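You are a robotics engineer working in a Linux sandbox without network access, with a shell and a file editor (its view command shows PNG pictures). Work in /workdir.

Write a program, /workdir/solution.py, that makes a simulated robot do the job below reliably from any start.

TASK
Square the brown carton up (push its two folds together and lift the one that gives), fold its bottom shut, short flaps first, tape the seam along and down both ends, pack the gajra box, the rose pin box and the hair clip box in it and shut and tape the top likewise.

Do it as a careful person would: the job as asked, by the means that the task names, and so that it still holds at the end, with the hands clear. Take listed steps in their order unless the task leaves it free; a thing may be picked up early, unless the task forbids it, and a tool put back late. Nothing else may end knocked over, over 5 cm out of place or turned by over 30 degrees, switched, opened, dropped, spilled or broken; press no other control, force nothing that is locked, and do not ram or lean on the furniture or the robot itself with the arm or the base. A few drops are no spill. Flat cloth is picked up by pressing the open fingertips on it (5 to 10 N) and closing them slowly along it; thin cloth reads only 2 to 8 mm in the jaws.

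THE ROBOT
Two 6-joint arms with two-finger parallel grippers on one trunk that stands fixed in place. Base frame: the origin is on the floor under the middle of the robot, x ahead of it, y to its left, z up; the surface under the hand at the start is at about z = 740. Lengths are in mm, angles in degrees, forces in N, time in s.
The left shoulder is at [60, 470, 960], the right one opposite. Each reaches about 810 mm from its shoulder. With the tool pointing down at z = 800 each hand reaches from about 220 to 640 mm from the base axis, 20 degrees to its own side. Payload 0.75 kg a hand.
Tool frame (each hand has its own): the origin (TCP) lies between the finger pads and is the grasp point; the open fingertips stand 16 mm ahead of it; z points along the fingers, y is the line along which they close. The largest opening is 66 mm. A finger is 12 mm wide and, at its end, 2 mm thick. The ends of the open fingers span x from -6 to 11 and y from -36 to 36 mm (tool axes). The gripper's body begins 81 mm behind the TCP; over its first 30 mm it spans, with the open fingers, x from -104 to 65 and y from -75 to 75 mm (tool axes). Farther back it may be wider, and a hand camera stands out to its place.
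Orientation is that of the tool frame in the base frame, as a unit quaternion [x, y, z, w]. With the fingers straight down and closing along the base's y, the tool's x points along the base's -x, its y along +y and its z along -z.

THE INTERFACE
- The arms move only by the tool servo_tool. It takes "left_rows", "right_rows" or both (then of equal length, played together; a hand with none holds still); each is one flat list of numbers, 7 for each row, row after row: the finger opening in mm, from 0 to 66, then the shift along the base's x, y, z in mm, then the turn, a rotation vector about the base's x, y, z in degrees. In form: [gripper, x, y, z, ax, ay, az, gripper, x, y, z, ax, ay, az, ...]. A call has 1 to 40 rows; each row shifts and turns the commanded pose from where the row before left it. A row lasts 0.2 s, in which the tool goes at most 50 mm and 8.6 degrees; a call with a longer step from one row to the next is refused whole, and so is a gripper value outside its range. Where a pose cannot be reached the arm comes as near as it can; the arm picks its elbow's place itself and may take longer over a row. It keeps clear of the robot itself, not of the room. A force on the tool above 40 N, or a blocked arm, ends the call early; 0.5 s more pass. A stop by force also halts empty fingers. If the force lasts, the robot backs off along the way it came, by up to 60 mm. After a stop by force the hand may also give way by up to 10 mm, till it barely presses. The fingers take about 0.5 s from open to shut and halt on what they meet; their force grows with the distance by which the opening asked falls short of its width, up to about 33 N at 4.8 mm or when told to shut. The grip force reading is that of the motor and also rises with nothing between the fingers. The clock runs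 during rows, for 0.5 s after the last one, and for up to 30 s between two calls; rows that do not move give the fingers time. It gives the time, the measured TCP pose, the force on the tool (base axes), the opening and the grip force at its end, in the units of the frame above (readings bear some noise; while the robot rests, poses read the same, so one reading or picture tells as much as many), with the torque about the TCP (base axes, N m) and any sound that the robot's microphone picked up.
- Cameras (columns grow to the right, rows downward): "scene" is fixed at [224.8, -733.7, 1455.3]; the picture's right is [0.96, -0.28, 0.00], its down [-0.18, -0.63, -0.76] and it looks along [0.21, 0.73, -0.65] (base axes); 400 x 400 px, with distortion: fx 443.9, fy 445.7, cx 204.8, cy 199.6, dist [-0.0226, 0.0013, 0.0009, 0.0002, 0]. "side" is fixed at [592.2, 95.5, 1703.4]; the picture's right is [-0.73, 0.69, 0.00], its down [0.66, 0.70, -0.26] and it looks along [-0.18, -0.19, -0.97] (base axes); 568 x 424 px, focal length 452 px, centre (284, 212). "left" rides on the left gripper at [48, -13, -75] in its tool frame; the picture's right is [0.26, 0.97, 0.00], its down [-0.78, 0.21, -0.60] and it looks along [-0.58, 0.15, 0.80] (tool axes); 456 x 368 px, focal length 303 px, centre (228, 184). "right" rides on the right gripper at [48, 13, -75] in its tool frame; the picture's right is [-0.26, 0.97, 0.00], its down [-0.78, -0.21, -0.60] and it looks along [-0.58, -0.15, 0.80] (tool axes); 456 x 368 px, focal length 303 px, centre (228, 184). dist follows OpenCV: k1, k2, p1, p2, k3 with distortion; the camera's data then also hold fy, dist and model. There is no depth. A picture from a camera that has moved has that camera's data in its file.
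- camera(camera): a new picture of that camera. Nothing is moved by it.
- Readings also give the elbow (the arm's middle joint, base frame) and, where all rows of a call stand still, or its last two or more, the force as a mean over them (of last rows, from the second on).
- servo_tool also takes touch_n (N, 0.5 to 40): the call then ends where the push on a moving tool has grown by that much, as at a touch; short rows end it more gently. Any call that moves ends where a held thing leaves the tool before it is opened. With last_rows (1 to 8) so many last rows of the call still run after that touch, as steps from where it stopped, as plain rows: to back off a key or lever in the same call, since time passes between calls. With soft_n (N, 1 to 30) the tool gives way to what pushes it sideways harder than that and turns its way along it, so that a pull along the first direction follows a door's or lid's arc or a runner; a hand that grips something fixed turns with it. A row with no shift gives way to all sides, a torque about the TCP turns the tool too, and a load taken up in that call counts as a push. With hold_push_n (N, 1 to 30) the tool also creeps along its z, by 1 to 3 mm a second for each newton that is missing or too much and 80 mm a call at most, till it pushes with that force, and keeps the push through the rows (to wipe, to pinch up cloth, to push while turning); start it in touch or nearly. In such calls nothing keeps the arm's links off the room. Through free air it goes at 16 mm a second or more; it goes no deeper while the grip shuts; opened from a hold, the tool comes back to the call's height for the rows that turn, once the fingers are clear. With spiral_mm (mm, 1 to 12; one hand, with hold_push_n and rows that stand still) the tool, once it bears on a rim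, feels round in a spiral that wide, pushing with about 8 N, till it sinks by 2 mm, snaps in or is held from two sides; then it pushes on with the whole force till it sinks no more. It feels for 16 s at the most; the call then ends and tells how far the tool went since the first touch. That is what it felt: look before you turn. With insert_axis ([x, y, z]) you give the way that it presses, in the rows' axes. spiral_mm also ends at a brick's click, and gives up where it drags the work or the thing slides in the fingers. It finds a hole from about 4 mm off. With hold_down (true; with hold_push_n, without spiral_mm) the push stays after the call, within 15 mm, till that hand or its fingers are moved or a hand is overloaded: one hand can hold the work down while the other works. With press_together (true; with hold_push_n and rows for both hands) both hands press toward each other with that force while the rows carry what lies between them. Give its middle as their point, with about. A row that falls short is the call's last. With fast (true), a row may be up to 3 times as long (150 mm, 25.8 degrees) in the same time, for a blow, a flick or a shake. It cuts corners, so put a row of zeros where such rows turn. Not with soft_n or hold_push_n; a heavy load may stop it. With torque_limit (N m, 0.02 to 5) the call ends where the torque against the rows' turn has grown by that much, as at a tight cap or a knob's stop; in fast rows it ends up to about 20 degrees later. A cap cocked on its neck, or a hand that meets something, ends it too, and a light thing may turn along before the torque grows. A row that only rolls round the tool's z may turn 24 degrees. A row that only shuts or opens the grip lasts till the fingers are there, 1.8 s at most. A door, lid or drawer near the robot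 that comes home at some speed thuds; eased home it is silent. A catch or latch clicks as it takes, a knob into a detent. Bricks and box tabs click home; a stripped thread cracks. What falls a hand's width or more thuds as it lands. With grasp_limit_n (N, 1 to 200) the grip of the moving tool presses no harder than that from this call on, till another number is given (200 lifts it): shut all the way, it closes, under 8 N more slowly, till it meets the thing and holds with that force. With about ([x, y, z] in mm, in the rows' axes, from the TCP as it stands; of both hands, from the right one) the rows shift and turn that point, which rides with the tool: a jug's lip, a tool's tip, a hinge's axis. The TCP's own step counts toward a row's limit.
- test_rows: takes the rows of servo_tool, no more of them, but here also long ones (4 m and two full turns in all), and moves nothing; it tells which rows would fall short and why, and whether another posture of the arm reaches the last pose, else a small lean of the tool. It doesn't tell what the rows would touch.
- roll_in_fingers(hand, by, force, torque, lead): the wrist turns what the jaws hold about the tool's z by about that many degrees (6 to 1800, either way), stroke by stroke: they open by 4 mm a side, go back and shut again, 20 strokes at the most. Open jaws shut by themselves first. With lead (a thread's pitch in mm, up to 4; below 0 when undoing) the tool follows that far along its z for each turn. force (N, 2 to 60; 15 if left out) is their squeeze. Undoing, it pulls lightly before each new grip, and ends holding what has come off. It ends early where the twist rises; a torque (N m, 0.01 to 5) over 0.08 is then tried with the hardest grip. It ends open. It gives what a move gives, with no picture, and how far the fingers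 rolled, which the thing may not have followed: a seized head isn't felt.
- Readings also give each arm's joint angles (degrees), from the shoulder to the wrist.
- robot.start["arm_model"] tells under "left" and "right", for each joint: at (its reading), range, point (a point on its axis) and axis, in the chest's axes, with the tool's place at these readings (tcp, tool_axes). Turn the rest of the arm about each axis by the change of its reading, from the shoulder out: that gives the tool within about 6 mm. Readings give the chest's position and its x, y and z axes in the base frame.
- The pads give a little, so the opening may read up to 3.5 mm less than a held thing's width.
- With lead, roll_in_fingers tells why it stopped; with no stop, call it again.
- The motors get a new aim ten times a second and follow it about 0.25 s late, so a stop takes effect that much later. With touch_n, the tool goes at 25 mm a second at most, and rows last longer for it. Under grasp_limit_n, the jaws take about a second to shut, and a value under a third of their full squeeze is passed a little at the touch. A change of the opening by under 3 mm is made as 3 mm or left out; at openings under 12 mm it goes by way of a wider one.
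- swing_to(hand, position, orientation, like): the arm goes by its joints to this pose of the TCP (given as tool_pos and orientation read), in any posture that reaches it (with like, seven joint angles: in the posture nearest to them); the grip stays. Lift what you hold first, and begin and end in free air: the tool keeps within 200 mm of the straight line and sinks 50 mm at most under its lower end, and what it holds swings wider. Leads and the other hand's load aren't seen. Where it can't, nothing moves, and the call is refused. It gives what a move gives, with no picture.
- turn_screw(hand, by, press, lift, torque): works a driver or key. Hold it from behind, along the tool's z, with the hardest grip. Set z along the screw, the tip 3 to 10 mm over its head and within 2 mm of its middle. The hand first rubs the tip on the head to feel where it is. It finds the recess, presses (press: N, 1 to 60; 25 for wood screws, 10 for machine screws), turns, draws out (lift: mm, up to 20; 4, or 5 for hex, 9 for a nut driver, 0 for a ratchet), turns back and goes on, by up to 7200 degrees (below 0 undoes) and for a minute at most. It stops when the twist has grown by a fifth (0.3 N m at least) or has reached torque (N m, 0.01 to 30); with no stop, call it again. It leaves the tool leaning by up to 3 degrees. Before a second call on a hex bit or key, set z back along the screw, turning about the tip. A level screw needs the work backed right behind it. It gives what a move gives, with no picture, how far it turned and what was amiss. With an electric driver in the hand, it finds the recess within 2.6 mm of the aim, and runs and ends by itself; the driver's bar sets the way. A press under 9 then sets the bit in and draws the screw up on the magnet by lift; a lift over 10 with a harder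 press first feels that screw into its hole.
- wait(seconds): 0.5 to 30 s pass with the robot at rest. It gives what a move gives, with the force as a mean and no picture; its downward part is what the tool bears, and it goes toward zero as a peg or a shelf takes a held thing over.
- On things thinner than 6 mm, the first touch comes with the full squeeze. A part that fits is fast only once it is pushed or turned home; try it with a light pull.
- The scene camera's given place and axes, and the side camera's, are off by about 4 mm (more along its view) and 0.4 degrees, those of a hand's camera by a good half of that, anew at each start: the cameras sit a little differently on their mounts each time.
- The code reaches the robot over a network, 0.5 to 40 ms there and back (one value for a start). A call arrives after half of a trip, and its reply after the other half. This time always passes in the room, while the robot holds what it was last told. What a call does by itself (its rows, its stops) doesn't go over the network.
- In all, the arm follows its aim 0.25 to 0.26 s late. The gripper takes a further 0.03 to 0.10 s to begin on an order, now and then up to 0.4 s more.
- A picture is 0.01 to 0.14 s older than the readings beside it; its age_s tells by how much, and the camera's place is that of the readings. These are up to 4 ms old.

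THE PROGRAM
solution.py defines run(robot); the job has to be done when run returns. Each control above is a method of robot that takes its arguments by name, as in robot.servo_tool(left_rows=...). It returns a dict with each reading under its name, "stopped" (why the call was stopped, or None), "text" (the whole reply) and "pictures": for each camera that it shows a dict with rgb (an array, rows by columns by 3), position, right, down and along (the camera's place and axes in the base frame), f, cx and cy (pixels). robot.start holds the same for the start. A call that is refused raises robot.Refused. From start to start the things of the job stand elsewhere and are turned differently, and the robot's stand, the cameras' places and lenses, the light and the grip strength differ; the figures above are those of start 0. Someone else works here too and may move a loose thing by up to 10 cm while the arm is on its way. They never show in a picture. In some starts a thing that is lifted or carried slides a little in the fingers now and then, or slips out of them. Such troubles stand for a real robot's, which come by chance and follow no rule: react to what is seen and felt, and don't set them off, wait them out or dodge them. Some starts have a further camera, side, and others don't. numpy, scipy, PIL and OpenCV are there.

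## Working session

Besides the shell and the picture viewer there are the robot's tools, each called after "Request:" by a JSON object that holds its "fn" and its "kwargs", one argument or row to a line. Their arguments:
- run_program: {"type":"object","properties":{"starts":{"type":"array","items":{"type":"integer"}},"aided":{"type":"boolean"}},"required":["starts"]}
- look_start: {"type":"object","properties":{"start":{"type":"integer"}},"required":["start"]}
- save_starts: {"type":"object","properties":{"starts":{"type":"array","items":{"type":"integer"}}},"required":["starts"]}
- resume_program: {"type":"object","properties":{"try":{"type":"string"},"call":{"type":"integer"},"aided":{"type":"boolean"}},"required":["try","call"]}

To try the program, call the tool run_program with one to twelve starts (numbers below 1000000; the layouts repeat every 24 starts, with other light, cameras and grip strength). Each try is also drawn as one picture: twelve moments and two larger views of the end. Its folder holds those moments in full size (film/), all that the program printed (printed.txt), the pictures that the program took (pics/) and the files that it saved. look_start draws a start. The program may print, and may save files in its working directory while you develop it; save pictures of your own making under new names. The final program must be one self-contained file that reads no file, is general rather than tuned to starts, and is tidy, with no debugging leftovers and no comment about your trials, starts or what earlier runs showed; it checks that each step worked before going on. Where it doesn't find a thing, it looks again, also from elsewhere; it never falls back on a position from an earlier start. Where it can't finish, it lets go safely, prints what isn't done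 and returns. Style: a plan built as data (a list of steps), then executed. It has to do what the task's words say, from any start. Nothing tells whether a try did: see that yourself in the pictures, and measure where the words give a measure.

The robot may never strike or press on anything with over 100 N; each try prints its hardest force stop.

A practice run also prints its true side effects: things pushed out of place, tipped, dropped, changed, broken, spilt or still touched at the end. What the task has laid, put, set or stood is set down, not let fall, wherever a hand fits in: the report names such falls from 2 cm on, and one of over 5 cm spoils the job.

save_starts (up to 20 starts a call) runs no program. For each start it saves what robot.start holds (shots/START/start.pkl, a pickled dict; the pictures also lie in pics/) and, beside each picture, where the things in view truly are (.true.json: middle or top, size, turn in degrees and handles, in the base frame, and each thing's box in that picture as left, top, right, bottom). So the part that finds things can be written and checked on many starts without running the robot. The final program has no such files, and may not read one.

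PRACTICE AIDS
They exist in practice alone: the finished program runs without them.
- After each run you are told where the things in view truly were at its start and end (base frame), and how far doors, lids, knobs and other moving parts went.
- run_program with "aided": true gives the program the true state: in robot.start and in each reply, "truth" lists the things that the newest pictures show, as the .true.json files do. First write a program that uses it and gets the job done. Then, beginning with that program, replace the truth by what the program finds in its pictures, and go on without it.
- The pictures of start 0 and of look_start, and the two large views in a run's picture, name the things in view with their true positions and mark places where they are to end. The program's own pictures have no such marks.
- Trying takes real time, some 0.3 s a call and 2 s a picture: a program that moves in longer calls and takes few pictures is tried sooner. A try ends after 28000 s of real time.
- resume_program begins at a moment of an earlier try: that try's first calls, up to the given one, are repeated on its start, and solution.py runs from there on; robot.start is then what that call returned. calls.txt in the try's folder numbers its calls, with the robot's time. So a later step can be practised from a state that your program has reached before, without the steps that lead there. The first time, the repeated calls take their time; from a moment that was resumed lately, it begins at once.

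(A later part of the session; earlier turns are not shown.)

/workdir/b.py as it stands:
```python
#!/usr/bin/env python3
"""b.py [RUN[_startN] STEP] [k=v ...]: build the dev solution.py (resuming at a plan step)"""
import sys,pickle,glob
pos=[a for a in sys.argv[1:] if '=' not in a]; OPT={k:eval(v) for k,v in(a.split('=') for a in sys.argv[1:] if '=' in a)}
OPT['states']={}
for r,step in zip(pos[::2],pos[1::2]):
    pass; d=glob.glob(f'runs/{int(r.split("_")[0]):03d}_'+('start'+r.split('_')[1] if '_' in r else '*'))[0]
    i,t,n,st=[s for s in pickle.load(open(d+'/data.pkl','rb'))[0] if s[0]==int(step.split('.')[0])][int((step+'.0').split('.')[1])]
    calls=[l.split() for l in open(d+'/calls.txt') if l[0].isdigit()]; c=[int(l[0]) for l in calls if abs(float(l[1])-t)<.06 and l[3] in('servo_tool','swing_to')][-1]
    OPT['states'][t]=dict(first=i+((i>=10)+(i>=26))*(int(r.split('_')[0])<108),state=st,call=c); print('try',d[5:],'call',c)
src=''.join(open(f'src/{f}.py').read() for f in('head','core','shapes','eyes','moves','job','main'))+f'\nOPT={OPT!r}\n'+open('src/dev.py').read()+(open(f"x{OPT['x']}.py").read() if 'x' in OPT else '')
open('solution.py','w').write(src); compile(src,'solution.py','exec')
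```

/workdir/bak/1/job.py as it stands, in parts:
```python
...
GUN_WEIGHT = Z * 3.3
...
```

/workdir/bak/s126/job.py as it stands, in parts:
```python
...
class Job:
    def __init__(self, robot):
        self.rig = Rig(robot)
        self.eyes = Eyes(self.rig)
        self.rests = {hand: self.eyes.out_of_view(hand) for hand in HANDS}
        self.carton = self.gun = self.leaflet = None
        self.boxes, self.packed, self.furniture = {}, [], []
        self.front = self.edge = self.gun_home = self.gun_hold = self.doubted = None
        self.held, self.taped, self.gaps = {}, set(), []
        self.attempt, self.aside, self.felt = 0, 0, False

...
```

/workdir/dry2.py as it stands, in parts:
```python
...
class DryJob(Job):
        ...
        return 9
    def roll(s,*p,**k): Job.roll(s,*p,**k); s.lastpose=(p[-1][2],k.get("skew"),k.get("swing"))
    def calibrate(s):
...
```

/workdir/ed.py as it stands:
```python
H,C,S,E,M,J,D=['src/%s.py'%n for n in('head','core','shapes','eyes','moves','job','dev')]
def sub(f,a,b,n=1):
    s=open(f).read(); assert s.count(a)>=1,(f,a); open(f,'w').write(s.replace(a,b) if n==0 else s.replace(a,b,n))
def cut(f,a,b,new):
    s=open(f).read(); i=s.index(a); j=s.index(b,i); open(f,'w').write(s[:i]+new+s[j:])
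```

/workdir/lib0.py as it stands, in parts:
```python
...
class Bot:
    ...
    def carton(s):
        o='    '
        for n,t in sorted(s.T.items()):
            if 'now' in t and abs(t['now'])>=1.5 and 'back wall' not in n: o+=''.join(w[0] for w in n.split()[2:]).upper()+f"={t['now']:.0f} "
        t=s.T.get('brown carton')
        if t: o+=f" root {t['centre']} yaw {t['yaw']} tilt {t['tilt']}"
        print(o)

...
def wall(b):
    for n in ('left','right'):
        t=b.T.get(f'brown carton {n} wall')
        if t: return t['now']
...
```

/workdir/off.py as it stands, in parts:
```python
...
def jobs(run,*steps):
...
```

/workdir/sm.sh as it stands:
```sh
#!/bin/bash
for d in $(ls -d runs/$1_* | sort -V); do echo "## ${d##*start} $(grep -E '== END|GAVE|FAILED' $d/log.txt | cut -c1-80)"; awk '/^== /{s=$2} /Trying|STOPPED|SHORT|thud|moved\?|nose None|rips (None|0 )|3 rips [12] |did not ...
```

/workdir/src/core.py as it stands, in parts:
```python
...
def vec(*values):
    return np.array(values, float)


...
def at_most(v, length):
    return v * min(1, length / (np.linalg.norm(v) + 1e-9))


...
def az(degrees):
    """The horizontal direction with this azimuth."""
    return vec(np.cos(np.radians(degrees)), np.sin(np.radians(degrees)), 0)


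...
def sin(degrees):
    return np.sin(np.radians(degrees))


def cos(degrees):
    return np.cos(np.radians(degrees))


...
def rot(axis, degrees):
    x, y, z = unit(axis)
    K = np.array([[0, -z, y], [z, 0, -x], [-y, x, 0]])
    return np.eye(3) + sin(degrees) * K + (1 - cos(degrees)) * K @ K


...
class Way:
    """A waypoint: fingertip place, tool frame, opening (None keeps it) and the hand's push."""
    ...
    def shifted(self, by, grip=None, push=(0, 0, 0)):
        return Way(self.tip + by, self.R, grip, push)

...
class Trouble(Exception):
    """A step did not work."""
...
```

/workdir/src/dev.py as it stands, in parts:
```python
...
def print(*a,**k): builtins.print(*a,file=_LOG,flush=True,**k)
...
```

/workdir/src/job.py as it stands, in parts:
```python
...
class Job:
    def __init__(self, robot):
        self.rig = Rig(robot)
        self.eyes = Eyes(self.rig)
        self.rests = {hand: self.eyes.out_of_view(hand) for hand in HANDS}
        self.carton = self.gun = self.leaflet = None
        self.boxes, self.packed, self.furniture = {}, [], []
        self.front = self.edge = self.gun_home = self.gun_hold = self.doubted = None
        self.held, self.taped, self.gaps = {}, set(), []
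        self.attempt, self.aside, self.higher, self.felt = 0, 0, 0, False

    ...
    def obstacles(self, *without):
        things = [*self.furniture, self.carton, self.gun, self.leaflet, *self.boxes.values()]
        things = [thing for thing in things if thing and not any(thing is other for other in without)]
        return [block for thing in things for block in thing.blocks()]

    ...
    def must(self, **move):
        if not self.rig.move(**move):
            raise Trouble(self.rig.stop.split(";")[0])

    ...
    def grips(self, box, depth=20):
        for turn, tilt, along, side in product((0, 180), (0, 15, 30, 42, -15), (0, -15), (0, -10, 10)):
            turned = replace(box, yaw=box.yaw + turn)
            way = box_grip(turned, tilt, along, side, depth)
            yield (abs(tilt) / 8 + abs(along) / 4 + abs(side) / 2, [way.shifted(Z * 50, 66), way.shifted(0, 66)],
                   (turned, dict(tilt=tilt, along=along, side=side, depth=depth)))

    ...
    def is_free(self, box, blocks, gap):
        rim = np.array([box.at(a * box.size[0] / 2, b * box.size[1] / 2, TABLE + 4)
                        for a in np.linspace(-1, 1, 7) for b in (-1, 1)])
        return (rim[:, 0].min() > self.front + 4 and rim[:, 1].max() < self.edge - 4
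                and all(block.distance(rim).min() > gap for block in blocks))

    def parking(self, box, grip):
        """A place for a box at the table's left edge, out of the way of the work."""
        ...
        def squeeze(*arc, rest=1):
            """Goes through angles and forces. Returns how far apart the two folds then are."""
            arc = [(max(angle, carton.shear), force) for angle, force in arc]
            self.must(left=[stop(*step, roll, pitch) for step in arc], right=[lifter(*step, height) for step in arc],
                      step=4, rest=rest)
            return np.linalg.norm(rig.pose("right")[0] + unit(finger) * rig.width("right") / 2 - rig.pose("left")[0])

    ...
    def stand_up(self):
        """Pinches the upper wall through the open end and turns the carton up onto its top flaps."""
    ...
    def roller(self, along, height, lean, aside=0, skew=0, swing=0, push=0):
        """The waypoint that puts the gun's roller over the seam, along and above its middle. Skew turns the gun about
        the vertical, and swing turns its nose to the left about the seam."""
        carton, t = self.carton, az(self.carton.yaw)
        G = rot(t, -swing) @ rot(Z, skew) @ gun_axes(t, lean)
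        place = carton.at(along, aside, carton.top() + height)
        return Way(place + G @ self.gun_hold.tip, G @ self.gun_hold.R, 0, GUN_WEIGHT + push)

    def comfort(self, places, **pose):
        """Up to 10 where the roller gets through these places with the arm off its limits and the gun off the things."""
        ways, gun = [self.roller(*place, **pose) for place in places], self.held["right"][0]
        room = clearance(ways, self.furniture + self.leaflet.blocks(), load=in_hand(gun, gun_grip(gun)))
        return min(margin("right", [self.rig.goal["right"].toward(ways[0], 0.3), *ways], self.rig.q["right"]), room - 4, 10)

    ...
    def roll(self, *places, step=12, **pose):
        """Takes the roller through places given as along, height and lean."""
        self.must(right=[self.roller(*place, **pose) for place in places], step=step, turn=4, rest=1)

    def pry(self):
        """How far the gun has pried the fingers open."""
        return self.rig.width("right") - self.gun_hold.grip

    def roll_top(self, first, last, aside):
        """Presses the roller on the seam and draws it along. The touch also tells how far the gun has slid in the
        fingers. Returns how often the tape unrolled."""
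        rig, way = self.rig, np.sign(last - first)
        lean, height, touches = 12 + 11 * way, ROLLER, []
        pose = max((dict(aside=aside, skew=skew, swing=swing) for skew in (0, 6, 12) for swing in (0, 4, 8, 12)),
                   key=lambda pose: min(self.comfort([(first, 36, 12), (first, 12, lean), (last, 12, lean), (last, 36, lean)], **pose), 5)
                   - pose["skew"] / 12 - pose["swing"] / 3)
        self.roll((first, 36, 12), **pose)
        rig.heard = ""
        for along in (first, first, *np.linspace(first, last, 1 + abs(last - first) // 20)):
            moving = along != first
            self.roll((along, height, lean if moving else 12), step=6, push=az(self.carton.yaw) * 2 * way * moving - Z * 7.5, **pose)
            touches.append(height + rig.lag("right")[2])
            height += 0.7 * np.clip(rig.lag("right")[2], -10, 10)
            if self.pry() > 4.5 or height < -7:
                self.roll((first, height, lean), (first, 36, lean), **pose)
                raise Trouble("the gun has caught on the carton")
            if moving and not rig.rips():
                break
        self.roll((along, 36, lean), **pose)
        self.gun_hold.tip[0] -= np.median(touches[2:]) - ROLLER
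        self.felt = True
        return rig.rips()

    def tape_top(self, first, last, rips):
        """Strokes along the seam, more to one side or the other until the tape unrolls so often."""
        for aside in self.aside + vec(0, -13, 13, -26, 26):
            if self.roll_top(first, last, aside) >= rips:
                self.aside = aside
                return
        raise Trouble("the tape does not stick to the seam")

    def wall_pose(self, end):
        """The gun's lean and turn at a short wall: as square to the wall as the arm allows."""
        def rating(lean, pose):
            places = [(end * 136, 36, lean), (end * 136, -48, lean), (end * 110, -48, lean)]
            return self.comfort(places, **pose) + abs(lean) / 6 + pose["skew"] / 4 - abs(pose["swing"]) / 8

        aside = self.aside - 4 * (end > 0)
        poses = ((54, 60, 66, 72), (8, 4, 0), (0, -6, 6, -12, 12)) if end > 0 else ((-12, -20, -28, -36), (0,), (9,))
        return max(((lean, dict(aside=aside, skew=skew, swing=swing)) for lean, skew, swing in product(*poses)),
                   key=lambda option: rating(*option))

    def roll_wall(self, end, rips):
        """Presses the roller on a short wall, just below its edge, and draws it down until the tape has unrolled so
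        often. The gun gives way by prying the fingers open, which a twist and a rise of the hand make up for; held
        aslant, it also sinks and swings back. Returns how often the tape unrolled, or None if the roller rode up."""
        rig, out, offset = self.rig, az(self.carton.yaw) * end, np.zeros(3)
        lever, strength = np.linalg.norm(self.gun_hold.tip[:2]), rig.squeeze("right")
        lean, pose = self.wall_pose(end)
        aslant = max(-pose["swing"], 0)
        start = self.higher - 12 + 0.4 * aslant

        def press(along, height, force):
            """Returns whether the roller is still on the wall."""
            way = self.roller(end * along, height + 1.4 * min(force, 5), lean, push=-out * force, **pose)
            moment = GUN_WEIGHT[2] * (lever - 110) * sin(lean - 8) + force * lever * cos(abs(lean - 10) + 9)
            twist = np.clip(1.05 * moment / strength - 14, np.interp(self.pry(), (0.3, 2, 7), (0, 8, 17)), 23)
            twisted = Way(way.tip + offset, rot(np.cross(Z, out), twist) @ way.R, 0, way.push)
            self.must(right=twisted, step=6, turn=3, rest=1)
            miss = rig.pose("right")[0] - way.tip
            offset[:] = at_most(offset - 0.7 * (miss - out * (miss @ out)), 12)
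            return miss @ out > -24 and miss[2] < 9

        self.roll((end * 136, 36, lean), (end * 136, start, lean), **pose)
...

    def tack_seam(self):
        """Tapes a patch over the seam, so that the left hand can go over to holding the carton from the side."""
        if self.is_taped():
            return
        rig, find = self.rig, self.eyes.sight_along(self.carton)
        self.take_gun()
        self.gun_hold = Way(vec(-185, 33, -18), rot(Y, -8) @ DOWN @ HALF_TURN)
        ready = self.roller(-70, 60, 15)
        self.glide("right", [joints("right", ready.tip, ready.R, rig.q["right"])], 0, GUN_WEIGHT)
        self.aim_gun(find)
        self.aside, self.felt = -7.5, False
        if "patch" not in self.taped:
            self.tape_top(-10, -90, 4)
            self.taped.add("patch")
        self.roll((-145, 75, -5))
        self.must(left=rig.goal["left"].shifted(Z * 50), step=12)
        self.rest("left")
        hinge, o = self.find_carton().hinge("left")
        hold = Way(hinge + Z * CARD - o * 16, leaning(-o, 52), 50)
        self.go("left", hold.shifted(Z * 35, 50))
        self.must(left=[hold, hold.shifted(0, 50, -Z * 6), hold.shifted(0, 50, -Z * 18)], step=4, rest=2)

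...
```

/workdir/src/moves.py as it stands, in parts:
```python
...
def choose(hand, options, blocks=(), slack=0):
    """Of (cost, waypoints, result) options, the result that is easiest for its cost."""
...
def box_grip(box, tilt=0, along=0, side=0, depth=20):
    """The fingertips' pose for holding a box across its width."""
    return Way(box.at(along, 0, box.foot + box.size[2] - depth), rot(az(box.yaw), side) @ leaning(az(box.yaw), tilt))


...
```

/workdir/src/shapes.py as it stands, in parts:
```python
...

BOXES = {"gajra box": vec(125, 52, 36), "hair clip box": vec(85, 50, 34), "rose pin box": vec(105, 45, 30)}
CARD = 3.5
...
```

```bash
cd /workdir && cat > e79.py <<'E'
from ed import *
cut(J,'    def tape_top(self','    def tack_seam(self','''    def tape_top(self, first, last, rips):
        """Strokes along the seam, more to one side or the other until the tape unrolls so often."""
        for aside in self.aside + vec(0, 13, -13, 26, -26):
            if self.roll_top(first, last, aside) >= rips:
                self.aside = aside
                return
        raise Trouble("the tape does not stick to the seam")

    def wall_pose(self, end):
        """The gun's lean and swing at a short wall: as square to the wall as the arm allows."""
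        def rating(lean, swing):
            places = [(end * 136, 36, lean), (end * 136, -48, lean), (end * 110, -48, lean)]
            return self.comfort(places, swing=swing) + abs(lean) / 6 - abs(swing) / 8

        poses = product((54, 60, 66, 72), (0, -6, 6, -12, 12)) if end > 0 else product((-12, -20, -28, -36), (9,))
        return max(poses, key=lambda pose: rating(*pose))

    def roll_wall(self, end, start, rips):
        """Presses the roller on a short wall, just below its edge, and draws it down until the tape has unrolled so
        often. The gun gives way by prying the fingers open, which a twist and a rise of the hand make up for, and
        then strays to the left. Returns how often the tape unrolled, or None if the roller climbed the edge."""
        rig, out, offset = self.rig, az(self.carton.yaw) * end, np.zeros(3)
        lever, strength = np.linalg.norm(self.gun_hold.tip[:2]), rig.squeeze("right")
        lean, swing = self.wall_pose(end)
        pose = dict(aside=self.aside + (-4 if end > 0 else np.interp(strength, (24, 30), (10, 0))), swing=swing)

        def press(along, height, force):
            """Returns whether the roller is still on the wall."""
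            way = self.roller(end * along, height + 1.4 * min(force, 5), lean, push=-out * force, **pose)
            moment = GUN_WEIGHT[2] * (lever - 110) * sin(lean - 8) + force * lever * cos(abs(lean - 10) + 9)
            twist = np.clip(1.05 * moment / strength - 14, np.interp(self.pry(), (0.3, 2, 7), (0, 8, 17)), 23)
            twisted = Way(way.tip + offset, rot(np.cross(Z, out), twist) @ way.R, 0, way.push)
            self.must(right=twisted, step=6, turn=3, rest=1)
            miss = rig.pose("right")[0] - way.tip
            offset[:] = at_most(offset - 0.7 * (miss - out * (miss @ out)), 12)
            return miss @ out > -24 and miss[2] < 12

        self.roll((end * 136, 36, lean), (end * 136, start, lean), **pose)
        rig.heard, self.felt, height, force = "", False, start, 0
        on_wall = press(124, height, force)
        while on_wall and not rig.rips() and force < 7 and self.pry() < 2 + 1.5 * rips:
            force += max(0.5, 0.3 * (6 - force))
            on_wall = press(116, height, force)
        while on_wall and 0 < rig.rips() < rips and height > start - 44:
            height, force = height - 6, max(force + 0.15, np.interp(lean, (54, 72), (5.1, 4.5)))
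            on_wall = press(116, height, force)
        self.aside += (end > 0) * (16 - swing) * np.interp(self.pry(), (1, 3.5), (0, 1))
        self.roll((end * 136, height, lean), (end * 136, 36, lean), step=8, **pose)
        return rig.rips() if on_wall else None

    def tape_wall(self, end):
        """Tapes over an edge and down the wall. On the far one, it goes back to the edge to go on from there."""
        start = -9
        for attempt in range(4):
            if not self.felt:
                self.tape_top(end * 66, end * 88, 2)
            rips = self.roll_wall(end, start, 3)
            if rips is None:
                start -= 8
            elif rips < 2:
                self.aside += -8 * end if rips else 10
            elif rips == 2:
                start += 5
            else:
                if "seam" not in self.taped:
                    self.roll_wall(end, start, 1)
                return
        raise Trouble("the tape does not stick to the wall")

''')
sub(J,'self.attempt, self.aside, self.higher, self.felt = 0, 0, 0, False','self.attempt, self.aside, self.felt = 0, 0, False')
sub(J,'if self.pry() > 4.5 or height < -7:','if not -1.9 < self.pry() < 4.5 or height < -7:')
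sub(J,'"the gun has caught on the carton"','"the gun has slipped or caught on the carton"')
E
python3 e79.py; sed -i 's/,k.get("skew")//' dry2.py; sed -i 's/rips (None|0 )|3 rips \[12\] /rips (None|0 )|wall.* 3 rips [12] /' sm.sh; OMP_NUM_THREADS=1 ./dry2.py 0 14 w=1 first=14 | cut -c1-300; grep -B12 -m1 "no room" runs/129_start86/log.txt | cut -c1-160; grep -n "def is_free" -A78 src/job.py | cut -c1-150
```

```text
L14 (11s) 14 (-28, 9), (-28, 9), (72, 6) | 32 (-12, 9), (-12, 9), (54, -12)
L0 (12s) 14 (-36, 9), (-36, 9), (72, 6) | 32 (-20, 9), (-20, 9), (54, -12)
== 0 survey  [0|0] L[342 87 997] e[0 0 0] F[0 0 0] g65.9 R[359 -213 1022] e[0 0 0] F[0 0 0] g65.9
  box gajra 301,54,-71 err 4,-6,1
  box hair  433,46,132 err 4,-6,1
  table 234,210 leaflet 538,-108 carton 398,-208,-90 sh2 T 396,-199,-90 sh2 [0. 0. 0. 0. 0. 0.] [0. 0. 0. 0. 0. 0.]
== 1 calibrate  [9|4] T 396,-199,-90 sh2
  table 226,214 leaflet 530,-111 carton 393,-205,-91 sh2 T 396,-199,-90 sh2 [ 0.6 -0.  -0.4  0.3 -0.1 -1.6] [-0.4  0.2  0.2 -1.3  1.9  2.9]
== 2 find_stance  [108|37] T 396,-199,-90 sh2
== 3 clear_table  [108|37] T 396,-199,-90 sh2
  close left gajra 296,51,288 err -1,-8,0
!! TROUBLE ['clear_table:1388']
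   [362|158] T 396,-199,-90 sh2
Trying to square the carton up: there is no room for the boxes.
311:    def is_free(self, box, blocks, gap):
312-        rim = np.array([box.at(a * box.size[0] / 2, b * box.size[1] / 2, TABLE + 4)
313-                        for a in np.linspace(-1, 1, 7) for b in (-1, 1)])
314-        return (rim[:, 0].min() > self.front + 4 and rim[:, 1].max() < self.edge - 4
315-                and all(block.distance(rim).min() > gap for block in blocks))
316-
317-    def parking(self, box, grip):
318-        """A place for a box at the table's left edge, out of the way of the work."""
319-        others = self.obstacles(self.boxes[box.name])[2:]
320-        area, options = self.work_area(), []
321-        for x, inward, yaw in product(np.arange(30, 480, 10), (32, 40, 55, 70, 100, 130), range(0, 360, 30)):
322-            spot = replace(box, x=self.front + x, y=self.edge - inward, yaw=yaw)
323-            if self.is_free(spot, area, 0) and self.is_free(spot, others, 14):
324-                way = box_grip(spot, **grip)
325-                options.append((x / 20 + inward / 6, [way.shifted(Z * 50, 66), way.shifted(0, 66)], spot))
326-        return choose("left", options, self.obstacles(self.boxes[box.name]))
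327-
328-    def clear_table(self):
329-        """Moves the boxes that lie where the carton will be worked on, or out of reach."""
330-        if self.carton.is_open():
331-            return
332-        for attempt in range(10):
333-            views = self.eyes.views()
334-            boxes = sorted((self.find_box(name, views) for name in BOXES), key=lambda box: box.x)
335-            in_the_way = [box for box in boxes
336-                          if min(block.distance(box.corners()).min() for block in self.work_area()) < -4]
337-            far = [box for box in boxes if not choose("left", self.grips(box), self.obstacles(*boxes))]
338-            if in_the_way:
339-                box, grip = self.take_box("left", in_the_way[0].name, self.grips)
340-                self.put_box("left", self.parking(box, grip) or box, grip)
341-                self.rest("left")
342-            elif far:
343-                self.pull_closer(far[0])
344-            else:
345-                return
346-        raise Trouble("there is no room for the boxes")
347-
348-    # ------------------------------------------------------------ squaring up
349-
350-    def find_stance(self):
351-        """Sees whether trouble has left the empty carton flat, lying open or standing."""
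352-        if not self.attempt:
353-            return
354-        guesses = [Carton(0, 0, yaw, "lying", shear) for yaw in (-115, -90, -65) for shear in (2, 50)]
355-        if self.carton.stance != "lying":
356-            guesses += [replace(self.carton, x=0, y=0, yaw=self.carton.yaw + turn) for turn in (0, 60, 120)]
357-        found = self.find("carton", lambda views: self.eyes.search(views, guesses, CARTON_AREA, POSE + ("shear",)))
358-        usual = -90 if found.stance == "lying" else -150
359-        self.carton = replace(found, yaw=usual + wrap(found.yaw - usual, 180), shear=found.shear if found.shear > 10 else 2)
360-
361-    def slide_flat(self):
362-        """Drags the flat carton under both hands to where its folds can be reached."""
363-        goal = self.squeeze_spot()
364-        for attempt in range(4):
365-            carton = self.find_carton()
366-            if carton.apart(goal) < 14 or carton.shear > 10:
367-                return
368-            paths = {}
369-            for hand, end in zip(HANDS, (-1, 1)):
370-                options = []
371-                for along, across, tilt, turn in product((110, 145), (0, -45, -85), (0, 15, 30, 42), (0, -30, 30)):
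372-                    a, b = (c.at(along * end, across, TABLE + 8) for c in (carton, goal))
373-                    way = Way(a, leaning(rot(Z, turn) @ level(a - SHOULDER[hand]), tilt), 0, -Z * 9)
374-                    pull = way.push + unit(b - a + 1e-3) * 3
375-                    ways = [way.shifted(Z * 40, 0), way, way.shifted(0, 0, pull), way.shifted(b - a, 0, pull),
376-                            way.shifted(b - a, 0, way.push), way.shifted(b - a + Z * 40, 0)]
377-                    options.append((tilt / 10 + abs(turn) / 15 + along / 30 - across / 30, ways, ways))
378-                paths[hand] = self.pick(hand, options, "the flat carton", carton)
379-                self.go(hand, paths[hand][0])
380-            self.must(**{hand: touch_down(path[1]) + path[2:] for hand, path in paths.items()}, step=7)
381-            self.carton = goal
382-            self.rest()
383-        raise Trouble("the flat carton does not slide into place")
384-
385-    def squeeze_open(self):
386-        """Holds the left fold, pushes the right fold toward it and lifts it past square. The flat carton gives only
387-        when it is pushed right at its creases, so the height of the right one is measured from the table."""
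388-        rig, carton = self.rig, self.carton
389-        if carton.is_open():
```

```bash
cd /workdir && cat > e80.py <<'E'
from ed import *
sub(J,'''            if self.is_free(spot, area, 0) and self.is_free(spot, others, 14):
                way = box_grip(spot, **grip)
                options.append((x / 20 + inward / 6, [way.shifted(Z * 50, 66), way.shifted(0, 66)], spot))
''','''            if self.is_free(spot, area, 0) and self.is_free(spot, others, 7):
                way, cost = box_grip(spot, **grip), x / 20 + inward / 6 + 30 * (not self.is_free(spot, others, 14))
                options.append((cost, [way.shifted(Z * 50, 66), way.shifted(0, 66)], spot))
''')
E
python3 e80.py; cat > t60.py <<'E'
from off import *
for n,job,feed in jobs('129_start86',3):
    if job.attempt:
        b=job.boxes['hair clip box']; print([(round(b.x),round(b.y),round(b.yaw)) for b in job.boxes.values()])
        box,grip=choose('left',job.grips(b),job.obstacles(b)); print(job.parking(box,grip))
for n,job,feed in jobs('129_start86',6):
    job.go=lambda *a:1/0
    try: job.stand_up()
    except Exception as e: print(job.attempt,repr(e))
E
OMP_NUM_THREADS=1 python3 t60.py; ./b.py cap=8 cap1=4
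```

```text
[(290, 182, 0), (626, 182, 0), (518, 180, 10)]
Box(x=np.int64(626), y=np.float64(182.0), yaw=0, name='hair clip box', size=array([85., 50., 34.]), foot=740.0)
[(290, 182, 0), (626, 182, 180), (518, 180, 10)]
Box(x=np.int64(626), y=np.float64(182.0), yaw=0, name='hair clip box', size=array([85., 50., 34.]), foot=740.0)
[(290, 182, 0), (626, 182, 180), (518, 180, 10)]
Box(x=np.int64(626), y=np.float64(182.0), yaw=0, name='hair clip box', size=array([85., 50., 34.]), foot=740.0)
[(290, 182, 0), (626, 182, 180), (518, 180, 10)]
Box(x=np.int64(626), y=np.float64(182.0), yaw=0, name='hair clip box', size=array([85., 50., 34.]), foot=740.0)
1 ZeroDivisionError('division by zero')
2 ZeroDivisionError('division by zero')
3 ZeroDivisionError('division by zero')
4 ZeroDivisionError('division by zero')
```

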